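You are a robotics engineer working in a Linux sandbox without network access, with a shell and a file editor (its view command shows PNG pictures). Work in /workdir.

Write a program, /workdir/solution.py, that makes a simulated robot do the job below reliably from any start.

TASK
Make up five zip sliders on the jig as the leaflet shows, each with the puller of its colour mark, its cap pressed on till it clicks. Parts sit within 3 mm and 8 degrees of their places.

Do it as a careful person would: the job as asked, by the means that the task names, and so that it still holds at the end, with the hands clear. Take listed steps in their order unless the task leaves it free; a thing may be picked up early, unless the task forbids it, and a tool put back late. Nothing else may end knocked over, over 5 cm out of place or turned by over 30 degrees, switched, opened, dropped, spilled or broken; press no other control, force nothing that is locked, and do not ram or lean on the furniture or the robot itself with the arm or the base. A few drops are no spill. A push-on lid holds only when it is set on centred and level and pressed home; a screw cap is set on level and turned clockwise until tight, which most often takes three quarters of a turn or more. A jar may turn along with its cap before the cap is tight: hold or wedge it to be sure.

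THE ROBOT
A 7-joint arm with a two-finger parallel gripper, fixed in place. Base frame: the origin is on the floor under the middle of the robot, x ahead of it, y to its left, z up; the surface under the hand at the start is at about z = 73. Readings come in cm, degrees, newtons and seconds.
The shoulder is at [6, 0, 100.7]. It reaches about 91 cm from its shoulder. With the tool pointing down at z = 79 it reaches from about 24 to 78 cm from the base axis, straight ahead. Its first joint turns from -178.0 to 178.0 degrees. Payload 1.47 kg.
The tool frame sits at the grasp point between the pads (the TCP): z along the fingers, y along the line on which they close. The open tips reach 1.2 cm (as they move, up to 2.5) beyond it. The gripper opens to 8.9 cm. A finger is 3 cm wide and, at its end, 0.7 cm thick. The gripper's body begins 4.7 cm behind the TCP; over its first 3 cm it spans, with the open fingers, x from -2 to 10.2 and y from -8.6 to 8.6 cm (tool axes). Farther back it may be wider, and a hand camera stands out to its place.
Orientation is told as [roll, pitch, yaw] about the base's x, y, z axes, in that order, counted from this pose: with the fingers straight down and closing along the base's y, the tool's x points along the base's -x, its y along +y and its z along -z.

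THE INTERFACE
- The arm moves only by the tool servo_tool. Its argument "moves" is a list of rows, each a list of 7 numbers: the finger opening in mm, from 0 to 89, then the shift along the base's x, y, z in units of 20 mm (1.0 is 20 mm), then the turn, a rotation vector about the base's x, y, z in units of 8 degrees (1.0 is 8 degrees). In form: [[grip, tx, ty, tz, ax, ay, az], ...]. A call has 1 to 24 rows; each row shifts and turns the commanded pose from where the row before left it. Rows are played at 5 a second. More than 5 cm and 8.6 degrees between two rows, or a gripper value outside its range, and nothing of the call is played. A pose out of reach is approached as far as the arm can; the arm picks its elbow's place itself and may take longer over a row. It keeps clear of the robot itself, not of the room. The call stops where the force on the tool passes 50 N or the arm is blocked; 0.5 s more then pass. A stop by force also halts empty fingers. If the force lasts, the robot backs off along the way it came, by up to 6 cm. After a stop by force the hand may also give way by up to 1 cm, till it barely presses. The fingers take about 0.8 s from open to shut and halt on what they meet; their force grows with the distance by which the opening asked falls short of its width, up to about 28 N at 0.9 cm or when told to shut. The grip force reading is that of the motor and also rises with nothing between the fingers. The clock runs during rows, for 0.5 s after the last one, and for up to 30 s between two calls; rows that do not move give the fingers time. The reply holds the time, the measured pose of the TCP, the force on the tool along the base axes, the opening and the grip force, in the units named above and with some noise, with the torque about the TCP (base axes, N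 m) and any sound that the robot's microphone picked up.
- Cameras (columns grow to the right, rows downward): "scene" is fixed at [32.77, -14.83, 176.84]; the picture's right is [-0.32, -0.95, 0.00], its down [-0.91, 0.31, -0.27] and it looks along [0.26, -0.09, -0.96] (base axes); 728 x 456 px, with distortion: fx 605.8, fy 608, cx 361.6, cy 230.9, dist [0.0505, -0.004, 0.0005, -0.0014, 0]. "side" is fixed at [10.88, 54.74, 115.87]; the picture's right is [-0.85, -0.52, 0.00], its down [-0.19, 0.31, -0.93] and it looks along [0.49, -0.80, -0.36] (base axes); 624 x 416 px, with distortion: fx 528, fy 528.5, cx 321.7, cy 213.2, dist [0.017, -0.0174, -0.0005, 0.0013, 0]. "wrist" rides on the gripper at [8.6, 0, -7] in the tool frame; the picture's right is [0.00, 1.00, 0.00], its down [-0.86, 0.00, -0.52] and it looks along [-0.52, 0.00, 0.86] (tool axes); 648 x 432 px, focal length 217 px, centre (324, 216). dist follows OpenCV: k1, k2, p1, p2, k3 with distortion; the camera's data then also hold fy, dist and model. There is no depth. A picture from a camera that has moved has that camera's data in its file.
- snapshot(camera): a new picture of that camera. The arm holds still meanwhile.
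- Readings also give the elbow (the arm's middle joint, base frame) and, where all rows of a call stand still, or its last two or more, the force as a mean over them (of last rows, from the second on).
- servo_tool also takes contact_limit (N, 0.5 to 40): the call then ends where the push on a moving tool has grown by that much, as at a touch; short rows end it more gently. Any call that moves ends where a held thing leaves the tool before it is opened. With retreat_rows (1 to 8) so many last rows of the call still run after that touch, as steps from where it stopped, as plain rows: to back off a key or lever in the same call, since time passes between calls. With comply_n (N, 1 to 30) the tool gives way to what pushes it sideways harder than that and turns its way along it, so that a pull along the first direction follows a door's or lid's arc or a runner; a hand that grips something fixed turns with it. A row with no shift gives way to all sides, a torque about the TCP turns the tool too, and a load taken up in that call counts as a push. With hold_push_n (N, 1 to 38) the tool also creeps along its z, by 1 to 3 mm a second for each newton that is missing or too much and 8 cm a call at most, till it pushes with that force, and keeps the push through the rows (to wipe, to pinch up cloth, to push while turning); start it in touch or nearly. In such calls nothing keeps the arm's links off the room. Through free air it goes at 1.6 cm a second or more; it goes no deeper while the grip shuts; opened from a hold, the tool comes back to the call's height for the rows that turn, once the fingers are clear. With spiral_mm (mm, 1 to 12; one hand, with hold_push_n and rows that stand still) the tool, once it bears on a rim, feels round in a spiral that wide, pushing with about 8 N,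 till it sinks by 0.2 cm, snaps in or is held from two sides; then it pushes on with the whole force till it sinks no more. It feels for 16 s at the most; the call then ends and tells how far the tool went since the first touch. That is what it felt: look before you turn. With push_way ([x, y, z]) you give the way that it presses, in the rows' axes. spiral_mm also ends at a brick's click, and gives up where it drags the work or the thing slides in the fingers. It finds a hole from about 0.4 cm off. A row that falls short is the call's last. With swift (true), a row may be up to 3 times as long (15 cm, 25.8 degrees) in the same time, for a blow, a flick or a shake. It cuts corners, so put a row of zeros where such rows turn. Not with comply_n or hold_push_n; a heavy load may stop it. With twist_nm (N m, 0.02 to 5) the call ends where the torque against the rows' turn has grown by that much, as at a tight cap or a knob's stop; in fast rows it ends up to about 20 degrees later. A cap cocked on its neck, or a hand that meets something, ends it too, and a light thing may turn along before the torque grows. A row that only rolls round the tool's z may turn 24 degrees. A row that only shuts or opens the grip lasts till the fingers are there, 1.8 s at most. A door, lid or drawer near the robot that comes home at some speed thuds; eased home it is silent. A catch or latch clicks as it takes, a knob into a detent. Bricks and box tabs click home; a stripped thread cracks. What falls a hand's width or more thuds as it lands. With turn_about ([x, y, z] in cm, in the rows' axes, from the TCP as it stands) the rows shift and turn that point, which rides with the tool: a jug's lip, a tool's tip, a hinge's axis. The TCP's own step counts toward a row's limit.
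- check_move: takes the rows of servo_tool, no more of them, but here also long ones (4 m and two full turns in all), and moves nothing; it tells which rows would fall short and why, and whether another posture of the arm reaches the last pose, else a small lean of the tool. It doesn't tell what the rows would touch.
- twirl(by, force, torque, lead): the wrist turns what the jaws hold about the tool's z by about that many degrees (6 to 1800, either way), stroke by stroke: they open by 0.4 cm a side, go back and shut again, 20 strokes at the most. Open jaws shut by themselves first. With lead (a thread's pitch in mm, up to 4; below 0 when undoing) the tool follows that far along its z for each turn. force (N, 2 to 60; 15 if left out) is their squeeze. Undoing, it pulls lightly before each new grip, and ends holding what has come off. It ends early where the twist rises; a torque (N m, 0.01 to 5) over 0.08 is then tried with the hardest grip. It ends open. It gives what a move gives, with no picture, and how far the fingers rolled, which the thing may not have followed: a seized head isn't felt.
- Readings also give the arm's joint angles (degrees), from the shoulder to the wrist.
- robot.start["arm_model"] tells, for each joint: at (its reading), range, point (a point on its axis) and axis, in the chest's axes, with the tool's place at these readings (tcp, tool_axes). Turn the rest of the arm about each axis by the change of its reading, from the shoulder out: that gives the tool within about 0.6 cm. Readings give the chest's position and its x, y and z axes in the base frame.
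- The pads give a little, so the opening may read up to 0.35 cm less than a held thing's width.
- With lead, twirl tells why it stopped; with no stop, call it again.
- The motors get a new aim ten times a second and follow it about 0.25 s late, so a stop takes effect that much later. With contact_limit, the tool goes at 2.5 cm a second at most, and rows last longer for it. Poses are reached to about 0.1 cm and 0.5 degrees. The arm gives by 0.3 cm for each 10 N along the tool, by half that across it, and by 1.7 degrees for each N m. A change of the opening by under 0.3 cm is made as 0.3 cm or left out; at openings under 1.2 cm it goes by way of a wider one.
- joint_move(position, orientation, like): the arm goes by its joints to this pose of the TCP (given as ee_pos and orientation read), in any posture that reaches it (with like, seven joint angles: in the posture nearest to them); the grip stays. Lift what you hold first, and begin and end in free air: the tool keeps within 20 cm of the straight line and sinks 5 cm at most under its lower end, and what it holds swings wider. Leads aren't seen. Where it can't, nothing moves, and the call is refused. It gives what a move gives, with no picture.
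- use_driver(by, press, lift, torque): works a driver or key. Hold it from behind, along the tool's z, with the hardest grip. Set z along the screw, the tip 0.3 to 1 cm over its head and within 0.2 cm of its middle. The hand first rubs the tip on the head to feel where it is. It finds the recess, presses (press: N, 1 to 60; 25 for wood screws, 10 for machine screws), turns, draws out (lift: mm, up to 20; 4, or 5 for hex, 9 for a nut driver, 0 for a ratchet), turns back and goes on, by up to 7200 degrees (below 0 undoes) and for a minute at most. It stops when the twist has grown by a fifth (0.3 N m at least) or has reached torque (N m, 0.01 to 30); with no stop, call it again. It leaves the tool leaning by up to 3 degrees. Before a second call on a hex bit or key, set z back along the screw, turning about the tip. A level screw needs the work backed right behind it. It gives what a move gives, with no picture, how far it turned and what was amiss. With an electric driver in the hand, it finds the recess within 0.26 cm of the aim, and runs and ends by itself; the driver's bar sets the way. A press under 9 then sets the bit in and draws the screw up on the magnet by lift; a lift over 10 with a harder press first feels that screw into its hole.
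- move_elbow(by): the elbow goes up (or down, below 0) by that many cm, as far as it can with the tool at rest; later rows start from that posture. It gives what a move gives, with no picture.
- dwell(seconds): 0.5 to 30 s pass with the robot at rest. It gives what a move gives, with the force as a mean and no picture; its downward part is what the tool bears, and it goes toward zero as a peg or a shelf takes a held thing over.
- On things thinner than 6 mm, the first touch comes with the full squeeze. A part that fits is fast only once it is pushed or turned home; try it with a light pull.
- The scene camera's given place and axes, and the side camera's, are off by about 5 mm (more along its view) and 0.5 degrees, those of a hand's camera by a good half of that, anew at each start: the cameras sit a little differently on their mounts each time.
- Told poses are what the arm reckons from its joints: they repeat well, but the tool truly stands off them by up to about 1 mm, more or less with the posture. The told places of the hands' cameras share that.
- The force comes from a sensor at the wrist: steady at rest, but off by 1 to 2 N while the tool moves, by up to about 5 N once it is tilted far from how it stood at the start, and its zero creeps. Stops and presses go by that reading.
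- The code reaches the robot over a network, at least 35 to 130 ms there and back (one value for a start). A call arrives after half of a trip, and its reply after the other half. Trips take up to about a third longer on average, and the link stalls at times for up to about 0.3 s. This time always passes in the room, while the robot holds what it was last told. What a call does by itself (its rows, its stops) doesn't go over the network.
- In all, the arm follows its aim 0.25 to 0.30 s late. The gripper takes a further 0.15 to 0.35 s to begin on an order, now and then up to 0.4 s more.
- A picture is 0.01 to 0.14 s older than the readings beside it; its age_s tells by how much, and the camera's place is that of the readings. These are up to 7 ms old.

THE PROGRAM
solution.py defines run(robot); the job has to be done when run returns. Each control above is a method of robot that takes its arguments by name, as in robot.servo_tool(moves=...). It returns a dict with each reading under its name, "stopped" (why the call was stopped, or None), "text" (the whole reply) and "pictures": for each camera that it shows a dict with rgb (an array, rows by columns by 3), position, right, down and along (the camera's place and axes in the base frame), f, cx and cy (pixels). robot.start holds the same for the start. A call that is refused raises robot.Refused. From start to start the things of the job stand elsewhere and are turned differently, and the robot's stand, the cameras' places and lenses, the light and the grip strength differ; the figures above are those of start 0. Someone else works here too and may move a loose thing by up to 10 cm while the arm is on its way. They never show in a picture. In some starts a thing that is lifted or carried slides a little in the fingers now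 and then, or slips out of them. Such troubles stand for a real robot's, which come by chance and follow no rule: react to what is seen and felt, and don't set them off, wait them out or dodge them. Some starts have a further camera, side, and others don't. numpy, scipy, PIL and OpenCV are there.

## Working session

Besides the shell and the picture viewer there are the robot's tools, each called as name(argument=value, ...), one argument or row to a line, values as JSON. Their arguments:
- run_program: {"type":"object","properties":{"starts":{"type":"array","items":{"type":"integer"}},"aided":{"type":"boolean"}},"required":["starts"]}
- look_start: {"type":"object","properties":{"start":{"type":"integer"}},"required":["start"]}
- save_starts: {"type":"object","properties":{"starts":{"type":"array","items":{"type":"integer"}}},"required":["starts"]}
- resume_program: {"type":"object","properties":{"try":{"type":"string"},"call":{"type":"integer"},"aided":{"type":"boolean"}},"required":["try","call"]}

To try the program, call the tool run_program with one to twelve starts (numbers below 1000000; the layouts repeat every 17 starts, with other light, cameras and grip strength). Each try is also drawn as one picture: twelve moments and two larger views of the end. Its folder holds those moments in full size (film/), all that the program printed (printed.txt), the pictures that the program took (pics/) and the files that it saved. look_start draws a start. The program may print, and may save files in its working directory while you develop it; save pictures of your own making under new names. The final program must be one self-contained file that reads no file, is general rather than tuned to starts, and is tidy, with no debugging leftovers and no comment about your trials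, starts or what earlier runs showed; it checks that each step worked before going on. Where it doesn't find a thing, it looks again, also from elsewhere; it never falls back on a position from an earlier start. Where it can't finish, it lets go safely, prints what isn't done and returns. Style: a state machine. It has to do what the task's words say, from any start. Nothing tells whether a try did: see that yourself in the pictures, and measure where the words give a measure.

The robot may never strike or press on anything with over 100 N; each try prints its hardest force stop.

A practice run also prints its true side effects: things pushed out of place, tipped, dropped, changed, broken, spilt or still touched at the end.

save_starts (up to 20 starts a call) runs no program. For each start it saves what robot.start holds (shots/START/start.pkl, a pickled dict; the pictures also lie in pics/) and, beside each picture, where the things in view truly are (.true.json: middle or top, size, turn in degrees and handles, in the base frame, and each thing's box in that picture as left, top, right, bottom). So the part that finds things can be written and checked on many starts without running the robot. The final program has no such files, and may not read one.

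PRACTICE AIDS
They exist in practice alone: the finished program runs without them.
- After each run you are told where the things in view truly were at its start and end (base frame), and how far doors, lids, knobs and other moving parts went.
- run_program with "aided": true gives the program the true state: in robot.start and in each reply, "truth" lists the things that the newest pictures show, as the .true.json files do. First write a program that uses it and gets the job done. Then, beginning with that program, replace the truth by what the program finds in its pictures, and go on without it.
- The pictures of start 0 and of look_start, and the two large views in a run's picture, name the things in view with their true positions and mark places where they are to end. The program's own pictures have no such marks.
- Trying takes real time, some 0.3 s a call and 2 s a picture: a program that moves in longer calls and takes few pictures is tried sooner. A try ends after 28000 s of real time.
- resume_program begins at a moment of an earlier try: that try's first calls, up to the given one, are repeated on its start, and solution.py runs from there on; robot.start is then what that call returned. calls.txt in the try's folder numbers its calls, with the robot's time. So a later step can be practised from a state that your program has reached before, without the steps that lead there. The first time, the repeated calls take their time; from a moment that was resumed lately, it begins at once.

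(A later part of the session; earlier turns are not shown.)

```bash
cd /workdir && cat src/a_head.py src/b_shapes.py src/c_view.py
```

```text
"""Make up five zip sliders on the jig, in the leaflet's order: sliders, pullers, caps.

Everything is found with the wrist camera, which is first calibrated on the jig. Lengths are
in cm and angles in degrees; a pose is a 4 x 4 matrix in the base frame.
"""
import copy
import enum
import itertools
import math
from dataclasses import dataclass, field

import cv2
import numpy as np
from scipy.spatial.transform import Rotation

# The bench. The jig's frame lies in the middle of its plate's top, with x toward the bar.
TABLE_Z = 73.0
BOARD_HALF, BOARD_HEIGHT = (13.0, 37.5), 0.9
PLATE_HALF, PLATE_HEIGHT = (6.5, 14.5), 0.8
BAR_FRONT, BAR_REAR, BAR_HEIGHT = 1.35, 3.7, 1.0
TONGUE_TIP, TONGUE_HALF, TONGUE_HEIGHT = -0.74, 0.7, 0.67
MARK_X, MARK_HALF = (-6.30, -5.02), 1.574
STATION_Y = [5.627 * k for k in (2, 1, 0, -1, -2)]
RAIL_X, RAIL_Y, RAIL_HALF, RAIL_HEIGHT = (-9.0, -5.37, 2.0, 5.6), -27.0, (0.3, 9.2), 0.7
LEAFLET_HALF, LEAFLET_FOOT, LEAFLET_SLOPE = 21.0, 0.62, 1.73

# The parts. Each has its frame in the middle of its underside, with x toward the bar.
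KINDS = ('slider', 'puller', 'cap')
HALF = {'slider': (1.6, 1.25), 'puller': (2.65, 0.8), 'cap': (1.23, 0.52)}
HEIGHT = {'slider': 1.0, 'puller': 0.4, 'cap': 0.9}
LUG_X, LUG_TOP = (0.70, -0.62), 1.8
WINDOW_X, HOLE_X = -1.73, 2.0
SLIDER_X = BAR_FRONT - HALF['slider'][0]
STAGE_X = -3.9
SEAT = {'slider': (SLIDER_X, 0.0, 0.0),
        'puller': (SLIDER_X + LUG_X[0] - WINDOW_X, 0.0, HEIGHT['slider']),
        'cap': (SLIDER_X + np.mean(LUG_X), 0.0, HEIGHT['slider'] + HEIGHT['puller'])}

# The hand, in the tool's frame.
TIP = 2.48
PAD_HALF = 1.5
CAMERA = np.array([8.6, 0.0, -7.0])
WIDE_OPEN = 8.9
ROLL_PITCH = 62
HEADROOM = 1.0
SHOULDER = np.array([6.0, 0.0, 100.7])
UPPER_ARM, FOREARM, FOREARM_DIP, ARM_REACH = 29.77, 35.12, 12.75, 63.5
WRIST_BEHIND, WRIST_ASIDE, WRIST_BEND, WRIST_TURN = 24.7, 7.6, 17, 170

UP = np.array([0.0, 0.0, 1.0])


# ---------------------------------------------------------------- geometry

def turn(axis, degrees):
    return Rotation.from_euler(axis, degrees, degrees=True).as_matrix()


def spin(vector):
    """The rotation about a vector by its length in degrees."""
    return Rotation.from_rotvec(vector, degrees=True).as_matrix()


def pose(place=(0.0, 0.0, 0.0), rotation=None):
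    result = np.eye(4)
    result[:3, 3] = place
    if rotation is not None:
        result[:3, :3] = rotation
    return result


def inverse(frame):
    return pose(-frame[:3, 3] @ frame[:3, :3], frame[:3, :3].T)


def carry(frame, points):
    """Points given in a frame, in the axes that the frame itself is given in."""
    return np.asarray(points, float) @ frame[:3, :3].T + frame[:3, 3]


def unit(vectors):
    vectors = np.asarray(vectors, float)
    return vectors / (np.linalg.norm(vectors, axis=-1, keepdims=True) + 1e-12)


def angle(a, b):
    return math.degrees(math.acos(np.clip(unit(a) @ unit(b), -1.0, 1.0)))


def align(a, b):
    """The least rotation that brings direction a onto direction b."""
    return spin(unit(np.cross(a, b)) * angle(a, b))


def heading(vector):
    return math.degrees(math.atan2(vector[1], vector[0]))


def wrap(degrees):
    return (degrees + 180.0) % 360.0 - 180.0


def bearing(place):
    """The direction in which the arm points to reach a place."""
    return heading(np.asarray(place[:2]) - SHOULDER[:2])


def apart(a, b):
    return math.hypot(a[0] - b[0], a[1] - b[1])


def distance(a, b):
    """How far two poses differ, with ten degrees counting as a centimetre."""
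    turned = Rotation.from_matrix(a[:3, :3] @ b[:3, :3].T).magnitude()
    return max(np.linalg.norm(a[:3, 3] - b[:3, 3]), math.degrees(turned) / 10)


def lattice(*axes):
    return np.stack(np.meshgrid(*axes, indexing='ij'), -1).reshape(-1, len(axes)).astype(float)


def hand_down(facing, pitch=0.0):
    """The tool pointing down with its camera toward a heading; pitch raises the camera."""
    return turn('z', facing) @ turn('y', -pitch) @ np.diag([1.0, -1.0, -1.0])


# ---------------------------------------------------------------- shapes

def rounded(half_x, half_y, radius, z, x=0.0, y=0.0):
    """A rectangle with rounded corners, anticlockwise."""
    ring = []
    for k, (sx, sy) in enumerate(((1, 1), (-1, 1), (-1, -1), (1, -1))):
        for a in np.radians(90 * k + np.array([0, 45, 90] if radius else [0])):
            ring.append((x + sx * (half_x - radius) + radius * math.cos(a),
                         y + sy * (half_y - radius) + radius * math.sin(a), z))
    return np.array(ring)


def mirrored(half, z, y=0.0):
    """A closed outline from its left half, given front to rear."""
    return np.array([(a, y + b, z) for a, b in half] + [(a, y - b, z) for a, b in half[::-1]])


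class Shape:
    """Points along a thing's edges, with the normals of the faces to their left and right.

    A shiny edge shows where just one of its faces mirrors the ceiling. A plain edge shows as
    any change of colour while its left face is in view. The core is a box within the thing,
    given by two corners, that hides the edges behind it.
    """

    def __init__(self, spacing, core=None):
        self.spacing, self.core = spacing, core
        self.table = np.zeros((0, 15))

    points = property(lambda self: self.table[:, 0:3])
    along = property(lambda self: self.table[:, 3:6])
    left = property(lambda self: self.table[:, 6:9])
    right = property(lambda self: self.table[:, 9:12])
    length = property(lambda self: self.table[:, 12])
    shiny = property(lambda self: self.table[:, 13])
    plain = property(lambda self: self.table[:, 14])

    def hidden(self, eye):
        if self.core is None:
            return np.zeros(len(self.table), bool)
        crossings = (np.array(self.core)[:, None] - self.points) / (eye - self.points + 1e-9)
        return np.maximum(crossings.min(0).max(1), 0) < crossings.max(0).min(1)

    def edge(self, a, b, left=UP, right=None, shiny=0.0, plain=0.0, trim=0.0):
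        a, b = np.asarray(a, float), np.asarray(b, float)
        way, length = unit(b - a), np.linalg.norm(b - a) - 2 * trim
        count = max(1, round(length / self.spacing))
        right = -np.asarray(left) if right is None else right
        rows = [[*(a + way * (trim + length * (k + 0.5) / count)), *way, *left, *right,
                 length / count, shiny, plain] for k in range(count)]
        self.table = np.vstack([self.table, rows])

    def outline(self, ring, face=UP, walled=False, **kind):
        for a, b in zip(ring, np.roll(ring, -1, 0)):
            self.edge(a, b, face, unit(np.cross(b - a, face)) if walled else None, **kind)

    def body(self, bottom, top, **kind):
        """A convex-walled body between two rings with equally many corners."""
        walls = unit(np.cross(np.roll(bottom, -1, 0) - bottom, top - bottom))
        for k in range(len(bottom)):
            self.edge(bottom[k - 1], bottom[k], walls[k - 1], -UP, **kind)
            self.edge(bottom[k], top[k], walls[k - 1], walls[k], **kind)
            self.edge(top[k - 1], top[k], UP, walls[k - 1], **kind)


def jig_shape():
    shape = Shape(0.45)
    tongue = [(1.1, TONGUE_HALF, TONGUE_HEIGHT), (-0.23, TONGUE_HALF, TONGUE_HEIGHT),
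              (TONGUE_TIP, 0.43, 0.55)]
    for y in STATION_Y:
        shape.outline(rounded((MARK_X[1] - MARK_X[0]) / 2, MARK_HALF, 0, 0, np.mean(MARK_X), y),
                      plain=1.0, trim=0.2)
        rim = np.array(tongue + [(a, -b, c) for a, b, c in tongue[::-1]]) + (0, y, 0)
        for a, b in zip(rim, rim[1:]):
            shape.edge(a, b, plain=1.0, trim=0.08)
    shape.outline(rounded(*PLATE_HALF, 0, 0), walled=True, plain=0.3, trim=0.5)
    return shape


def board_shape():
    shape = Shape(1.5)
    shape.outline(rounded(*BOARD_HALF, 0, 0), walled=True, plain=1.0, trim=0.5)
    return shape


def leaflet_shape():
    shape = Shape(1.0)
    corners = [(10 / LEAFLET_SLOPE, LEAFLET_HALF, 10), (0, LEAFLET_HALF, 0),
               (0, -LEAFLET_HALF, 0), (10 / LEAFLET_SLOPE, -LEAFLET_HALF, 10)]
    for a, b in zip(corners, corners[1:]):
        shape.edge(a, b, unit((-LEAFLET_SLOPE, 0, 1)), plain=1.0, trim=0.5)
    return shape


def slider_shape():
    shape = Shape(0.25, core=((-1.3, -0.92, 0.05), (1.55, 0.92, 0.95)))
    half = [(HALF['slider'][0], 0.95), (0.5, 0.95), (-0.32, 1.25), (-0.8, 1.25), (-1.36, 0.98),
            (-HALF['slider'][0], 0.3)]
    shape.body(mirrored(half, 0.0), mirrored(half, HEIGHT['slider']), shiny=1.0)
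    for x in LUG_X:
        shape.outline(rounded(0.17, 0.16, 0, LUG_TOP, x), plain=0.5)
        shape.body(rounded(0.25, 0.24, 0, HEIGHT['slider'], x), rounded(0.23, 0.22, 0, LUG_TOP, x), shiny=0.5)
    return shape


def puller_shape():
    shape = Shape(0.25)
    shape.outline(rounded(*HALF['puller'], 0.4, HEIGHT['puller']), walled=True, plain=1.0)
    foot = rounded(*HALF['puller'], 0.4, 0.0)
    for a, b in zip(foot, np.roll(foot, -1, 0)):
        shape.edge(a, b, unit(np.cross(b - a, UP)), -UP, plain=0.8)
    shape.outline(rounded(0.5, 0.45, 0, HEIGHT['puller'], WINDOW_X)[::-1], walled=True, plain=1.5)
    shape.outline(rounded(0.28, 0.28, 0.27, HEIGHT['puller'], HOLE_X)[::-1], walled=True, plain=1.0)
    return shape


def cap_shape():
    shape = Shape(0.2)
    shape.body(rounded(*HALF['cap'], 0, 0.0), rounded(1.19, 0.46, 0, HEIGHT['cap']), shiny=1.0, trim=0.12)
    shape.outline(rounded(0.99, 0.33, 0, 0.0), face=-UP, plain=1.0, trim=0.05)
    return shape


JIG, BOARD, LEAFLET = jig_shape(), board_shape(), leaflet_shape()
SHAPES = {'slider': slider_shape(), 'puller': puller_shape(), 'cap': cap_shape()}
BODIES = {kind: np.vstack([shape.points, shape.points * (1, 1, 0)]) for kind, shape in SHAPES.items()}


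# ---------------------------------------------------------------- pictures

def tip_length(opening):
    """How far the finger tips reach beyond the TCP; they draw back as they open."""
    return float(np.interp(opening, [2.5, 4.0, 6.0, WIDE_OPEN], [TIP, 2.4, 2.1, 1.2]))


def hand_outline(opening):
    """Convex pieces, in the tool's frame, that cover what the camera sees of the hand."""
    tip, inner = tip_length(opening), opening / 2
    pieces = [lattice([-2.5, 2.5], [-5.5, 5.5], [-4.3, -6.0])]
    for side in (1, -1):
        pieces += [piece * (1, side, 1) for piece in (
            lattice([-PAD_HALF, PAD_HALF], [inner, inner + 0.7], [tip, tip - 1.4]),
            lattice([-PAD_HALF, PAD_HALF], [inner, inner + 1.35], [tip - 1.4, tip - 5.0]),
            np.vstack([lattice([-1.5, 1.7], [inner + 0.4, inner + 2.0], [tip - 3.3]),
                       lattice([-1.5, 1.9], [1.0, 4.0 + 0.3 * inner], [-4.0])]))]
    return pieces


class View:
    """A wrist picture, with the pose and opening of the hand as it was taken."""

    def __init__(self, picture, hand, opening, mount):
        self.rgb = picture['rgb'].astype(np.float32)
        self.metal = np.minimum(self.rgb[..., 0], self.rgb[..., 2])
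        u, _, vt = np.linalg.svd(np.array([picture[k] for k in ('right', 'down', 'along')]).T)
        self.told = pose(picture['position'], u @ vt)
        self.focal = picture['f']
        self.centre = np.array([picture['cx'], picture['cy']]) - 0.5
        self.hand, self.opening = hand, opening
        self.remount(mount)

    def remount(self, mount):
        self.frame = self.told @ mount
        self.eye = self.frame[:3, 3]
        clear = np.zeros(self.metal.shape, np.uint8)
        clear[4:-4, 4:-4] = 1
        for piece in hand_outline(self.opening):
            hull = cv2.convexHull(np.int32(self.project(carry(self.hand, piece)).round()))
            cv2.fillConvexPoly(clear, hull, 0)
        margin = 9 if self.opening > 5 else 1
        self.clear = cv2.erode(clear, np.ones((margin, margin), np.uint8)).astype(np.float32)

    def without(self, blocks, depth=0.4, margin=0.15):
        """The same picture with what some boxes cover left out."""
        other = copy.copy(self)
        other.clear = self.clear.copy()
        for frame, half_x, half_y in blocks:
            x, y = half_x + margin, half_y + margin
            corners = self.project(carry(frame, lattice([-x, x], [-y, y], [0.05, -depth])))
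            cv2.fillConvexPoly(other.clear, cv2.convexHull(np.int32(corners.round())), 0)
        return other

    def project(self, points, frame=None):
        frame = self.frame if frame is None else frame
        local = (points - frame[:3, 3]) @ frame[:3, :3]
        return self.centre + self.focal * local[..., :2] / np.maximum(local[..., 2:], 0.5)

    @staticmethod
    def sample(image, pixels):
        grid = np.float32(pixels).reshape(-1, pixels.shape[-2], 2)
        values = cv2.remap(image, grid, None, cv2.INTER_LINEAR, borderMode=cv2.BORDER_REPLICATE)
        return values.reshape(pixels.shape[:-1] + image.shape[2:])

    def flatten(self, points):
        """The colours at a grid of places, and where these are in view."""
        pixels = self.project(points)
        return self.sample(self.rgb, pixels), self.sample(self.clear, pixels) > 0.99

    def expect(self, shape, place):
        """A shape's edge points in this picture: pixels, leftward normals and two weights.

        The first weight is signed, for edges with a bright side; the second is for plain edges.
        """
        points, rotation = carry(place, shape.points), place[:3, :3]
        pixels = self.project(points)
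        step = (self.project(points + 0.01 * shape.along @ rotation.T) - pixels) / 0.01
        normals = unit(step[:, ::-1] * (1, -1))
        rays = unit(points - self.eye)
        seen, bright = [], []
        for face in (shape.left @ rotation.T, shape.right @ rotation.T):
            facing = -(rays * face).sum(1)
            seen.append(np.clip(facing / 0.15, 0, 1))
            bright.append(seen[-1] * np.clip((rays[:, 2] + 2 * facing * face[:, 2]) / 0.3, 0, 1))
        size = (shape.length * np.linalg.norm(step, axis=1) * self.sample(self.clear, pixels)
                * np.linalg.norm(place[:3, 3] - self.eye) / self.focal)
        size[shape.hidden(carry(inverse(place), self.eye))] = 0
        return (pixels, normals, size * shape.shiny * (bright[0] - bright[1]),
                size * shape.plain * seen[0] * (1 - 0.6 * seen[1]))

    def edges(self, shape, place, reach):
        """Search across each expected edge, by up to reach pixels, for the real one."""
        pixels, normals, shiny, plain = self.expect(shape, place)
        index = np.flatnonzero(np.maximum(abs(shiny), plain) > 0.01)
        if not len(index):
            return Edges(index, pixels[index], normals[index], *np.zeros((3, 0)))
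        pixels, normals, shiny, plain = pixels[index], normals[index], shiny[index], plain[index]
        offsets = np.arange(-reach - 1.5, reach + 1.51, 0.25)
        line = pixels[:, None] + offsets[:, None] * normals[:, None]
        sideways = (normals[:, ::-1] * (1, -1))[:, None]
        colour = sum(self.sample(self.rgb, line + k * sideways) for k in (-1, 0, 1)) / 3
        metal = np.minimum(colour[..., 0], colour[..., 2])
        rise = np.where((abs(shiny) > plain)[:, None],
                        np.sign(shiny)[:, None] * (metal[:, 6:] - metal[:, :-6]),
                        np.linalg.norm(colour[:, 6:] - colour[:, :-6], axis=2) / 1.5)
        offsets, rows = offsets[3:-3], np.arange(len(index))
        best = np.argmax(rise * np.exp(-0.5 * (offsets / reach) ** 2), 1)
        peak = np.maximum(rise[rows, best], 0)
        mass = np.maximum(rise - 0.6 * peak[:, None], 0) * (abs(offsets - offsets[best, None]) <= 1.5)
        shift = (mass * offsets).sum(1) / (mass.sum(1) + 1e-6)
        strength = peak ** 2 / (peak ** 2 + (6 + 0.06 * metal.mean(1)) ** 2)
        return Edges(index, pixels + shift[:, None] * normals, normals, shift, strength,
                     np.maximum(abs(shiny), plain))


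@dataclass
class Edges:
    index: np.ndarray
    pixels: np.ndarray
    normals: np.ndarray
    shift: np.ndarray
    strength: np.ndarray
    weight: np.ndarray


# ---------------------------------------------------------------- fitting shapes to pictures

LEVEL = (1, 1, 0, 0, 0, 10)
LEVEL_ANY_HEIGHT = (1, 1, 1, 0, 0, 10)
ANY_POSE = (1, 1, 1, 10, 10, 10)


def nudged(place, change, axes):
    """A pose shifted and turned about its own origin, along the given axes."""
    return pose(place[:3, 3] + axes @ change[:3], spin(axes @ change[3:6]) @ place[:3, :3])


def refine(shape, place, views, freedom, reaches=(4, 3, 2, 2), axes=np.eye(3), mount=None):
    """Pull a shape onto the edges in the pictures; freedom scales each shift and turn.

    Given a mount, the camera's place on the hand is fitted too, and both are returned.
    """
    scale = np.r_[freedom, (0.5, 0.5, 0.5, 0.7, 0.7, 0.7) if mount is not None else np.zeros(6)]
    free = np.flatnonzero(scale)
    state = np.zeros(12)

    def unpack(values):
        values = values * scale
        return (nudged(place, values[:6], axes),
                None if mount is None else nudged(mount, values[6:], np.eye(3)))

    def misses(values):
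        at, camera = unpack(values)
        points = carry(at, shape.points)
        return np.concatenate([
            ((view.project(points[e.index], None if camera is None else view.told @ camera)
              - e.pixels) * e.normals).sum(1) for view, e in zip(views, found)])

    for reach in reaches:
        found = [view.edges(shape, unpack(state)[0], reach) for view in views]
        weight = 8 * np.concatenate([e.weight * e.strength for e in found])
        miss = misses(state)
        slope = np.stack([(misses(state + 1e-3 * np.eye(12)[k]) - miss) / 1e-3 for k in free], 1)
        step = np.zeros(len(free))
        for _ in range(4):
            trust = weight / (1 + ((miss + slope @ step) / (0.3 * reach)) ** 2)
            step = -np.linalg.solve(slope.T * trust @ slope + np.eye(len(free)),
                                    slope.T * trust @ miss + state[free])
        state[free] += step
        if mount is not None:
            for view in views:
                view.remount(unpack(state)[1])
    return unpack(state)[0] if mount is None else unpack(state)


def support(shape, place, views):
    """How much of a shape's edge length the pictures show, and how much they should."""
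    found = [view.edges(shape, place, 2) for view in views]
    shown = sum((e.weight * e.strength / (1 + (e.shift / 1.2) ** 2)).sum() for e in found)
    return shown / len(views), sum(e.weight.sum() for e in found) / len(views) + 1e-6


def match(shape, place, views):
    shown, expected = support(shape, place, views)
    return shown / expected


def best_fit(shape, guesses, views, freedom, axes=np.eye(3)):
    """The best of the fits begun at several guesses, with its match; the first guess is favoured."""
    places = [refine(shape, guess, views, freedom, (3, 2, 2), axes) for guess in guesses]
    fits = [(place, match(shape, place, views)) for place in places]
    return max(fits, key=lambda fit: fit[1] - 0.04 * distance(fit[0], guesses[0]))
```

```bash
cd /workdir && cat src/h_job.py
```

```text
# ---------------------------------------------------------------- the job

class State(enum.Enum):
    FIND_BENCH = enum.auto()
    CALIBRATE = enum.auto()
    SURVEY = enum.auto()
    CHOOSE = enum.auto()
    LOCATE = enum.auto()
    PICK_UP = enum.auto()
    DRAG_OUT = enum.auto()
    SET_DOWN = enum.auto()
    REGRIP = enum.auto()
    SLIDE_ON = enum.auto()
    LAY_ON = enum.auto()
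    CAP_ON = enum.auto()
    PRESS = enum.auto()
    CHECK = enum.auto()
    PUSH_HOME = enum.auto()
    STRAIGHTEN = enum.auto()
    RECOVER = enum.auto()
    FINISH = enum.auto()


@dataclass(eq=False)
class Loose:
    """A part that lies about. A puller has the number of its station."""
    kind: str
    place: np.ndarray
    number: int = None
    areas: list = field(default_factory=list)
    fit: Fit = None
    tries: int = 0
    shunned: list = field(default_factory=list)

    def block(self):
        if self.fit:
            return self.fit.block()
        return raised(pose(self.place), 1.3 if self.kind == 'slider' else 0.5), *[max(HALF[self.kind])] * 2


class Job:
    """A state machine: each state is a method of the same name that returns the next state."""

    MOST_STEPS, MOST_SURVEYS, MOST_TRIES, MOST_CORRECTIONS = 500, 8, 10, 5

    def __init__(self, robot):
        self.hand = Hand(robot)
        self.bench = self.first_view = self.marks = None
        self.loose, self.blanks = [], []
        self.part = self.grasp = self.number = None
        self.after_pick_up, self.rolling = None, False
        self.surveys = 0
        self.corrections = [0] * len(STATION_Y)
        self.unchecked = set()
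        self.faults, self.unclicked = {}, []

    def run(self):
        state = State.FIND_BENCH
        for _ in range(self.MOST_STEPS):
            try:
                state = getattr(self, state.name.lower())()
            except (Setback, self.hand.robot.Refused) as setback:
                print(f'{state.name}: {setback}')
                state = State.FINISH if state is State.RECOVER else State.RECOVER
            if state is State.FINISH:
                break
        self.finish()

    # -------- moving and looking

    @property
    def station(self):
        return self.bench.station(self.number)

    @property
    def fitted(self):
        return self.bench.fitted[self.number]

    def obstacles(self, but=None):
        return [part.block() for part in self.loose if part is not but]

    def travel(self, goal, opening=0.0):
        """Go to a pose over whatever is on the way; an empty hand opens as told meanwhile."""
        hand = self.hand
        opening = hand.opening if hand.held else opening
        over_start, over_goal = route(hand.frame, goal, hand.points(opening), self.bench, self.obstacles())
        hand.go(over_start)
        if not hand.held:
            hand.aim = opening
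        hand.go(over_goal, 0.4)
        if not hand.held:
            hand.jaws(opening)
        hand.go(goal)

    def look_at(self, target, offset, facing, pitch=0.0):
        self.travel(viewpoint(target, offset, facing, pitch, self.bench, self.obstacles()), WIDE_OPEN)
        return self.hand.look()

    def touch_down(self, goal, doubt):
        """Lower the hand onto something, expected at a pose; tells how much higher it was met."""
        self.travel(raised(goal, doubt), self.hand.aim)
        self.hand.go(raised(goal, doubt), 0.1)
        if not self.hand.feel(raised(goal, -doubt), 0.1, 2.0):
            raise Setback('nothing was met on the way down')
        return self.hand.frame[2, 3] - goal[2, 3]

    def hand_for(self, place):
        """The pose of the hand that brings the held part to a pose."""
        return place @ inverse(self.hand.held.offset)

    def track_jig(self, view):
        """Fit the jig anew, since it lies loose; tells whether it is still about where it was."""
        bare = [view.without(self.bench.assemblies())]
        jig = refine(JIG, self.bench.jig, bare, LEVEL, (5, 4, 3, 2, 2))
        if match(JIG, jig, bare) < 0.4:
            return False
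        self.bench.jig = jig
        return True

    # -------- finding the bench and the parts

    def find_bench(self):
        hand = self.hand
        hand.unfold()
        rotation = hand_down(0, 28)
        for eye in ((58, -5, 112), (58, 18, 112), (58, -28, 112), (50, -5, 118)):
            hand.go(pose(eye - rotation @ CAMERA, rotation))
            self.first_view = hand.look()
            jig = find_jig(self.first_view)
            if jig is not None:
                board = find_board([self.first_view], jig)
                leaflet = find_leaflet(self.first_view, board)
                if leaflet is not None:
                    self.bench = Bench(jig, board, leaflet)
                    return State.CALIBRATE
        print('The jig and its leaflet were not found.')
        return State.FINISH

    def calibrate(self):
        """Take the jig's height by touch, then fit the jig and the camera's mount together."""
        hand, bench = self.hand, self.bench
        facing = heading(bench.jig[:3, 0])
        views = [self.look_at(bench.jig[:3, 3], (3, 0, 17.3), facing)]
        bench.jig = refine(JIG, bench.jig, views, LEVEL_ANY_HEIGHT, (14, 10, 8, 6, 4))
        litter = [place for place, _ in metal_spots(views[0], bench, (bench.jig, 8, 16), [])]
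        spot = max((carry(bench.jig, (STAGE_X + 0.6, y, 0)) for y in (0, 5, -5, 10, -10)),
                   key=lambda spot: min([4.0] + [apart(spot, place) for place in litter]))
        hand.aim = 1.3
        self.touch_down(pose(spot + TIP * UP, hand_down(facing)), 1.8)
        rise = hand.frame[2, 3] - TIP - bench.jig[2, 3]
        bench.jig, bench.board, bench.leaflet = (raised(frame, rise) for frame in
                                                 (bench.jig, bench.board, bench.leaflet))
        bench.jig = refine(JIG, bench.jig, views, LEVEL, (14, 10, 8, 6, 4))
        views += [self.look_at(bench.jig[:3, 3], offset, facing + by) for offset, by in
                  (((2, 0, 11.3), 0), ((5, -0.8, 12.3), -70), ((5, 0.8, 12.3), 70))]
        bench.jig, hand.mount = refine(JIG, bench.jig, views, LEVEL, (14, 12, 10, 8, 6, 4, 3, 2, 2),
                                       mount=hand.mount)
        wide = self.wide_views()
        bench.jig, hand.mount = refine(JIG, bench.jig, views + wide, LEVEL, (5, 4, 3, 2, 2),
                                       mount=hand.mount)
        if match(JIG, bench.jig, views) < 0.5:
            raise Setback('the jig does not fit its pictures')
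        self.first_view.remount(hand.mount)
        bench.board = find_board([self.first_view, *wide], bench.jig)
        leaflet = find_leaflet(self.first_view, bench.board)
        if leaflet is None:
            raise Setback('the leaflet is lost from view')
        bench.leaflet = leaflet
        self.marks = mark_colours(wide + views[:1], bench)
        self.take_stock(wide)
        return State.CHOOSE

    def wide_views(self):
        """Pictures of the whole board and its surroundings, from other places each time."""
        board = self.bench.board
        shift = 4 * turn('z', 137 * self.surveys)[:, 0] * (self.surveys > 0)
        self.surveys += 1
        return [self.look_at(carry(board, shift + (x, y, 0)), (0, 0, 24), heading(board[:3, 0]), 20)
                for x, y in ((-9, 0), (-9, -25), (4, -25), (4, 0), (4, 28), (-9, 28))]

    def take_stock(self, views):
        self.loose, self.blanks = [], []
        region = (self.bench.board, BOARD_HALF[0] + 14, BOARD_HALF[1] + 14)
        for number, parts in enumerate(self.bench.fitted):
            if 'puller' not in parts:
                for view in views:
                    self.note_spots(puller_spots(view, self.bench, region, self.marks, number), number)
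                likely = sorted((part for part in self.loose if part.number == number),
                                key=lambda part: sum(part.areas))
                self.loose = [part for part in self.loose if part not in likely[:-1]]
        for view in views:
            self.note_spots(metal_spots(view, self.bench, region, self.puller_blocks()))

    def puller_blocks(self):
        return [part.block() for part in self.loose if part.kind == 'puller']

    def note_spots(self, found, number=None):
        """Enter spots as loose parts, unless already found to be nothing; returns their parts."""
        seen = []
        for place, area in found:
            known = [part for part in self.loose if part.number == number
                     and apart(part.place, place) < (1.8 if number is None else 3.0)]
            part = min(known, key=lambda part: apart(part.place, place), default=None)
            if part is None:
                if any(apart(blank, place) < 1.0 for blank in self.blanks):
                    continue
                part = Loose('puller', place, number)
                self.loose.append(part)
            part.areas.append(area)
            if not part.fit or apart(part.place, place) > 1.0:
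                part.place, part.fit = place, None
                if number is None:
                    part.kind = 'slider' if np.median(part.areas) > 5.5 else 'cap'
            seen.append(part)
        return seen

    def survey(self):
        if self.surveys >= self.MOST_SURVEYS:
            return State.FINISH
        views = self.wide_views()
        if not self.track_jig(views[3]):
            jig = find_jig(views[3])
            if jig is None:
                return State.SURVEY
            jig[2, 3] = self.bench.jig[2, 3]
            self.bench.jig = refine(JIG, jig, views, LEVEL, (8, 6, 4, 3, 2, 2))
        self.take_stock(views)
        return State.CHOOSE

    def choose(self):
        """Pick the next part: first what lies on the jig, then what the leaflet's step needs."""
        self.part = None
        if self.hand.twisted():
            self.hand.unfold()
        missing = self.bench.missing()
        parts = [part for part in self.loose if part.tries < self.MOST_TRIES and missing]
        blocking = [part for part in parts if self.in_the_way(part)]
        if self.unchecked and not blocking:
            self.number = self.unchecked.pop()
            return State.CHECK
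        if not missing:
            return State.FINISH
        parts = (blocking or [part for part in parts if part.kind == missing[0][0]]
                 or [part for part in parts if missing[0][0] != 'puller' != part.kind and not part.fit])
        if not parts:
            return State.SURVEY
        self.part = min(parts, key=lambda part: (part.tries // 2, len(part.areas) < 2,
                                                 apart(part.place, self.hand.frame[:3, 3])))
        return State.LOCATE

    def in_the_way(self, part):
        return within((self.bench.jig, *PLATE_HALF), part.place, 0.8)

    def locate(self):
        """Look at the chosen part from above and from both sides, and plan how to take it."""
        part, bench = self.part, self.bench
        part.tries += 1
        ground = np.r_[part.place[:2], min(bench.height(part.place), bench.jig[2, 3])]
        for offset in ((0, 0, 12.5), (3, -4 * np.sign(ground[1]), 12.5)):
            views = [self.look_at(ground, offset, bearing(ground), 12)]
            region = (pose(ground), 13, 13)
            found = (puller_spots(views[0], bench, region, self.marks, part.number) if part.kind == 'puller'
                     else metal_spots(views[0], bench, region, self.puller_blocks()))
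            if part in self.note_spots(found, part.number) and self.identify(part, views):
                break
        else:
            self.loose.remove(part)
            self.blanks.append(part.place)
            return State.CHOOSE
        wanted = part.kind == bench.missing()[0][0]
        if not wanted and not self.in_the_way(part):
            return State.CHOOSE
        facing = bearing(ground)
        if part.kind == 'cap':
            facing += wrap(2 * (heading(part.fit.place[:3, 0]) - facing)) / 2
        ground[:2] = part.place[:2]
        views += [self.look_at(ground, (2.5, side * (6.5 if part.kind == 'cap' else 5), 12), facing)
                  for side in (1, -1)]
        if not self.identify(part, views) or part.fit.match < 0.55:
            raise Setback(f'a {part.kind} was not seen well')
        for other in [other for other in self.loose if other is not part]:
            if apart(other.place, part.place) < 5.5 and not (
                    (other.fit or self.identify(other, views)) and apart(other.place, part.place) > 0.9):
                self.loose.remove(other)
        number = bench.tongue_in(part.fit)
        if number is not None:
            self.loose.remove(part)
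            self.number = number
            self.enter_fitted(part.fit.place)
            return State.CHECK
        self.unchecked |= {k for k, parts in enumerate(bench.fitted)
                           if parts and apart(bench.station(k)[:3, 3], part.place) < 6}
        return self.plan_grasp(views, wanted)

    def identify(self, part, views):
        """Fit a loose part's shape to close pictures; tells whether it is a part at all."""
        kinds = ['puller'] if part.kind == 'puller' else ['slider', 'cap']
        fit = max((locate(kind, part.place, views, self.bench) for kind in kinds), key=lambda fit: fit.merit)
        if fit.match < 0.42 or fit.merit < 0.5:
            return False
        if part.kind == 'puller':
            top = lattice(np.linspace(-0.8, 1.3, 5), [-0.4, 0, 0.4], [HEIGHT['puller']])
            if likest(colour_of(carry(fit.place, top), views), self.marks) != part.number:
                return False
        part.kind, part.place, part.fit = fit.kind, fit.middle, fit
        return True

    def plan_grasp(self, views, wanted):
        """A part that lies flat and free goes to the jig; any other is first laid so."""
        part, fit = self.part, self.part.fit
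        setting = (self.bench, self.obstacles(but=part))
        underside = -fit.place[:3, 2]
        if fit.kind == 'cap' and fit.upright:
            hollow, side = max((hollowness(fit.place, side, views), side) for side in (1, -1))
            underside = side * fit.place[:3, 1] if hollow > 0.3 else underside
        self.grasp, self.rolling, self.after_pick_up = None, False, State.SET_DOWN
        if wanted and len(part.shunned) < 2:
            if fit.flat and underside[2] < -0.9:
                self.grasp = fitting_grasp(fit, *setting)
                if self.grasp:
                    self.after_pick_up = State.LAY_ON if fit.kind == 'puller' else State.REGRIP
            elif underside[2] > -0.5 and (fit.flat or fit.kind == 'slider'):
                self.grasp = rolling_grasp(fit, underside, *setting)
                self.rolling = self.grasp is not None
        if not self.grasp and len(part.shunned) != 3:
            self.grasp = moving_grasp(fit, *setting, part.shunned)
        self.number = part.number if fit.kind == 'puller' else self.bench.missing()[0][1]
        return State.PICK_UP if self.grasp else State.DRAG_OUT

    # -------- handling parts

    def pick_up(self):
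        hand, grasp, part = self.hand, self.grasp, self.part
        part.shunned.append(grasp)
        self.travel(grasp.before, grasp.opening)
        hand.go(grasp.before, 0.1)
        # A puller is so thin that the tips have to go right down to what it lies on.
        if hand.feel(grasp.frame @ pose((0, 0, 0.14 * (part.kind == 'puller'))), 0.2, 4.0):
            if carry(inverse(hand.frame), grasp.frame[:3, 3])[2] > 0.3:
                raise Setback(f'the fingers met something beside the {part.kind}')
            hand.move(hand.commanded @ pose((0, 0, -0.02)))
        hand.take(part.kind, grasp, part.fit.place)
        self.loose.remove(part)
        hand.go(raised(hand.commanded, 1.2))
        part.shunned.clear()
        return self.after_pick_up

    def drag_out(self):
        """Draw a part that the fingers cannot get round to where they can."""
        hand, part = self.hand, self.part
        del part.shunned[2:]
        stroke = dragging_stroke(part.fit, self.bench, self.obstacles(but=part))
        if stroke is None:
            part.tries += 1
            raise Setback(f'there is no room to take a {part.kind}')
        shift = (stroke[1] - stroke[0])[:3, 3]
        self.travel(raised(stroke[0], 1.5))
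        self.touch_down(stroke[0], 1.0)
        hand.stroke(shift, 3)
        part.place, part.fit = part.place + shift, None
        hand.go(raised(hand.commanded, 2.5))
        return State.CHOOSE

    def set_down(self):
        hand, held = self.hand, self.hand.held
        goal = putting_pose(held, self.rolling, hand.frame[:3, 3], self.bench, self.obstacles())
        if goal is None:
            raise Setback(f'there is no clear place for the {held.kind}')
        self.touch_down(goal, 1.3)
        hand.release(held.grasp.opening + 0.6)
        self.lose_part()
        hand.go(raised(hand.frame, 2.5))
        return State.LOCATE

    def lose_part(self):
        """The part that was in hand counts as loose again, under the finger tips."""
        self.part.place, self.part.fit = carry(self.hand.frame, (0, 0, TIP)), None
        self.part.place[2] = self.bench.height(self.part.place) + 0.9
        self.loose.append(self.part)
        self.blanks = []

    def enter_fitted(self, place):
        """The part that was being handled counts as fitted, at a pose in the base frame."""
        self.fitted[self.part.kind] = inverse(self.station) @ place
        self.part = None

    def regrip(self):
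        """Stand a slider or cap on the plate before its station, see how it stands, take it anew."""
        hand, grasp, kind = self.hand, self.hand.held.grasp, self.part.kind
        self.touch_down(self.hand_for(self.station @ pose((STAGE_X, 0, 0))), 1.0)
        hand.release(4.4)
        view = hand.look()
        if not self.track_jig(view):
            self.loose = []
            raise Setback('the jig is not where it was')
        fit = locate(kind, np.r_[hand.frame[:2, 3], self.station[2, 3] + 0.9], [view], self.bench)
        askew = heading(fit.place[:3, 0]) - heading(hand.frame[:3, 0])
        if not fit.upright or fit.match < 0.5 or abs(wrap(2 * askew) / 2 if kind == 'cap' else wrap(askew)) > 15:
            raise Setback(f'the {kind} does not stand right on the plate')
        if kind == 'cap':
            self.examine('slider', view)
        # The pads had centred the part, so a little offset across them is the camera's own.
        aside = carry(inverse(hand.frame), fit.place[:3, 3])[1]
        aside *= abs(aside) < 0.15
        tips = HEIGHT['slider'] + 0.13 if kind == 'slider' else 0.2
        goal = (pose(fit.place[:3, 3], hand_down(heading(self.station[:3, 0])))
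                @ pose((0, -aside, -TIP - tips)))
        hand.aim = grasp.opening
        hand.move(goal)
        hand.take(kind, grasp, fit.place)
        hand.held.offset[1, 3] = aside
        return State.SLIDE_ON if kind == 'slider' else State.CAP_ON

    # -------- the leaflet's steps

    def slide_on(self):
        """Slide the held slider along the plate onto its tongue, till its mouth meets the bar."""
        hand = self.hand
        home = raised(self.hand_for(self.station @ pose(SEAT['slider'])), -0.02)
        start = home @ pose((carry(inverse(home), hand.frame[:3, 3])[0], 0, 0))
        hand.move(start)
        if not hand.feel(home @ pose((-0.25, 0, 0)), 0.15, 4.5):
            hand.feel(home @ pose((0.15, 0, 0)), 0.04, 2.5)
        if carry(inverse(home), hand.frame[:3, 3])[0] < -0.5:
            hand.feel(start, 0.3, 8.0)
            return self.try_again(State.REGRIP, 'the slider caught on its tongue')
        hand.release(1.8)
        self.enter_fitted(self.station @ pose(SEAT['slider']))
        return State.CHECK

    def seat(self, kind):
        """Where a puller or cap belongs on the slider as it stands."""
        if kind == 'cap':
            return self.station @ self.fitted['slider'] @ pose(np.subtract(SEAT['cap'], SEAT['slider']))
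        aside = carry(self.fitted['slider'], (LUG_X[0], 0, 0))[1]
        return self.station @ pose(np.add(SEAT['puller'], (0, aside, 0)))

    def lay_on(self):
        """Lower the held puller's window over the front lug, and its tail onto the bar."""
        hand, held = self.hand, self.hand.held
        self.travel(raised(self.hand_for(self.seat('puller')), 1.8))
        for _ in range(3):
            hand.go(raised(self.hand_for(self.seat('puller')), 1.5))
            hand.play([hand.STILL])
            view = hand.look()
            axes = hand.frame[:3, :3]
            guesses = [nudged(hand.frame @ held.offset, slip, axes) for slip in
                       lattice([0, -0.25, 0.25, -0.5, 0.5], [0], [0], [0], [0, -4, 4, -8, 8, -12, 12], [0])]
            place, quality = best_fit(SHAPES['puller'], guesses, [view], (0.3, 0.1, 0.1, 0, 4, 0), axes)
            if quality < 0.45:
                break
            held.offset = inverse(hand.frame) @ place
            if not self.track_jig(view.without([(place @ pose((0, 0, HEIGHT['puller'])), *HALF['puller'])])):
                self.loose = []
                break
            if self.touch_down(self.hand_for(self.seat('puller')), 1.1) < 0.3:
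                hand.release(2.6)
                self.enter_fitted(self.seat('puller'))
                return State.CHECK
        raise Setback('the puller did not go over its lug')

    def cap_on(self):
        """Lower the held cap until it has the lugs inside it, feeling round if it lands on them."""
        hand = self.hand
        goal = self.hand_for(self.seat('cap'))
        self.travel(raised(goal, 0.8))
        for x, y in ((0, 0), (0.12, 0), (-0.12, 0), (0, 0.14), (0, -0.14), (0.24, 0), (-0.24, 0)):
            aim = goal @ pose((x, y, 0))
            hand.go(raised(aim, 0.6), 0.06)
            hand.feel(raised(aim, -0.05), 0.06, 2.0)
            if hand.frame[2, 3] - goal[2, 3] < 0.32:
                return State.PRESS
        return self.try_again(State.REGRIP, 'the cap did not go over the lugs')

    def try_again(self, state, trouble):
        self.part.tries += 1
        if self.part.tries >= self.MOST_TRIES:
            raise Setback(trouble)
        return state

    def press(self):
        """Press the cap till it clicks: first in the fingers, then with their tips on its top."""
        hand = self.hand
        clicked = hand.press(25)
        hand.release(2.2)
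        self.enter_fitted(self.seat('cap'))
        for force in (28, 34):
            if not clicked:
                hand.go(raised(hand.frame, 2.0))
                hand.aim = 0.0
                top = self.seat('cap')[:3, 3] + (HEIGHT['cap'] + TIP) * UP
                self.touch_down(pose(top, hand_down(heading(self.station[:3, 0]))), 0.9)
                clicked = hand.press(force)
        if not clicked:
            self.unclicked.append(self.number)
        if not self.bench.missing():
            self.unchecked = set(range(len(STATION_Y))) - {self.number}
        return State.CHECK

    # -------- checking and correcting

    def examine(self, kind, view):
        """Fit a part on the station anew, past the parts over it; returns how well it matches."""
        views = [view.without(self.bench.fitted_blocks(self.number, KINDS[KINDS.index(kind) + 1:]))]
        guesses = [self.station @ self.fitted[kind] @ pose((x, 0, 0), turn('z', yaw))
                   for x in (0, -0.2, 0.2, -0.4, 0.4) for yaw in (0, -5, 5)]
        place, quality = best_fit(SHAPES[kind], guesses, views, LEVEL)
        if quality > 0.4:
            self.fitted[kind] = inverse(self.station) @ place
        return quality

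    def check(self):
        """Look at a station from above and measure how its parts sit."""
        view = self.look_at(self.station[:3, 3], (1, 0, 13), heading(self.station[:3, 0]), 15)
        if not self.track_jig(view):
            self.loose = []
            self.unchecked.add(self.number)
            return State.SURVEY
        for kind in reversed(list(self.fitted)):
            if self.examine(kind, view) <= 0.4 and kind == list(self.fitted)[-1] != 'cap':
                place = (self.station @ self.fitted.pop(kind))[:3, 3] + 0.5 * UP
                self.loose.append(Loose(kind, place, self.number if kind == 'puller' else None))
                print(f'CHECK: the {kind} is not on its station')
                return State.CHOOSE
        errors = {kind: (apart(place[:3, 3], SEAT[kind]), abs(heading(place[:3, 0])))
                  for kind, place in self.fitted.items()}
        self.faults[self.number] = [kind for kind, (off, turned) in errors.items() if off > 0.3 or turned > 8]
        if self.corrections[self.number] < self.MOST_CORRECTIONS:
            for kind, most, state in (('slider', 0.14, State.PUSH_HOME), ('puller', 0.16, State.STRAIGHTEN)):
                off, turned = errors.get(kind, (0, 0))
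                if off > most or turned > 4.5:
                    self.corrections[self.number] += 1
                    return state
        return State.CHOOSE

    def push_home(self):
        """Push the slider against the bar from behind, with shut fingers."""
        hand, level = self.hand, hand_down(0)
        rear = self.fitted['slider'][0, 3] - HALF['slider'][0] - PAD_HALF
        behind = self.station @ pose((rear - 0.4, 0, TIP + 0.25), level)
        self.travel(raised(behind, 1.5))
        if hand.feel(behind, 0.25, 4.0):
            raise Setback('something lies behind the slider')
        hand.feel(self.station @ pose((SLIDER_X - HALF['slider'][0] - PAD_HALF + 0.15, 0, TIP + 0.25), level),
                  0.05, 3.0)
        hand.go(behind)
        return State.CHECK

    def straighten(self):
        """Shut the pads on the puller where it lies, which lines it up, and shift it to its place."""
        hand = self.hand
        shift = SEAT['puller'][0] - self.fitted['puller'][0, 3]
        hand.aim = 3.0
        self.touch_down(self.station @ pose(np.add(SEAT['puller'], (0.6 - shift, 0, TIP)), hand_down(0)), 1.0)
        hand.move(raised(hand.commanded, 0.04))
        hand.jaws(0.0)
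        hand.feel(hand.commanded @ pose((shift, 0, 0)), 0.05, 3.0)
        hand.jaws(2.6)
        return State.CHECK

    def recover(self):
        """Put down what is held, or draw the empty hand back, and carry on."""
        hand = self.hand
        if self.marks is None:
            hand.go(raised(hand.frame, 4))
            hand.jaws(WIDE_OPEN)
            self.surveys += 1
            return State.FIND_BENCH if self.surveys < self.MOST_SURVEYS else State.FINISH
        if hand.held:
            self.rolling = False
            self.part.tries += 1
            return State.SET_DOWN if self.part.tries <= self.MOST_TRIES else State.FINISH
        if hand.aim == 0.0:
            hand.jaws(hand.opening + 1.0)
        if self.part and self.part not in self.loose:
            self.lose_part()
        hand.move(hand.commanded @ pose((0, 0, -2.2)), rest=1)
        hand.commanded = hand.frame
        return State.CHOOSE

    def finish(self):
        """Let go of anything held, lift the hand clear and say what is not done."""
        hand = self.hand
        try:
            if hand.held:
                hand.feel(raised(hand.frame, -15), 0.25, 3.0)
                hand.release(hand.opening + 1.2)
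            hand.move(raised(hand.commanded, max(0.0, TABLE_Z + 18 - hand.frame[2, 3])))
        except (Setback, hand.robot.Refused) as setback:
            print(f'FINISH: {setback}')
        undone = ([f'no {kind} on station {number + 1}' for kind, number in self.bench.missing()]
                  if self.bench else ['nothing was made up'])
        undone += [f'the {kind} on station {number + 1} is out of place'
                   for number, kinds in self.faults.items() for kind in kinds]
        undone += [f'the cap on station {number + 1} did not click' for number in self.unclicked]
        print('Not done: ' + '; '.join(undone) if undone else 'All five zip sliders are made up.')


def run(robot):
    Job(robot).run()
```

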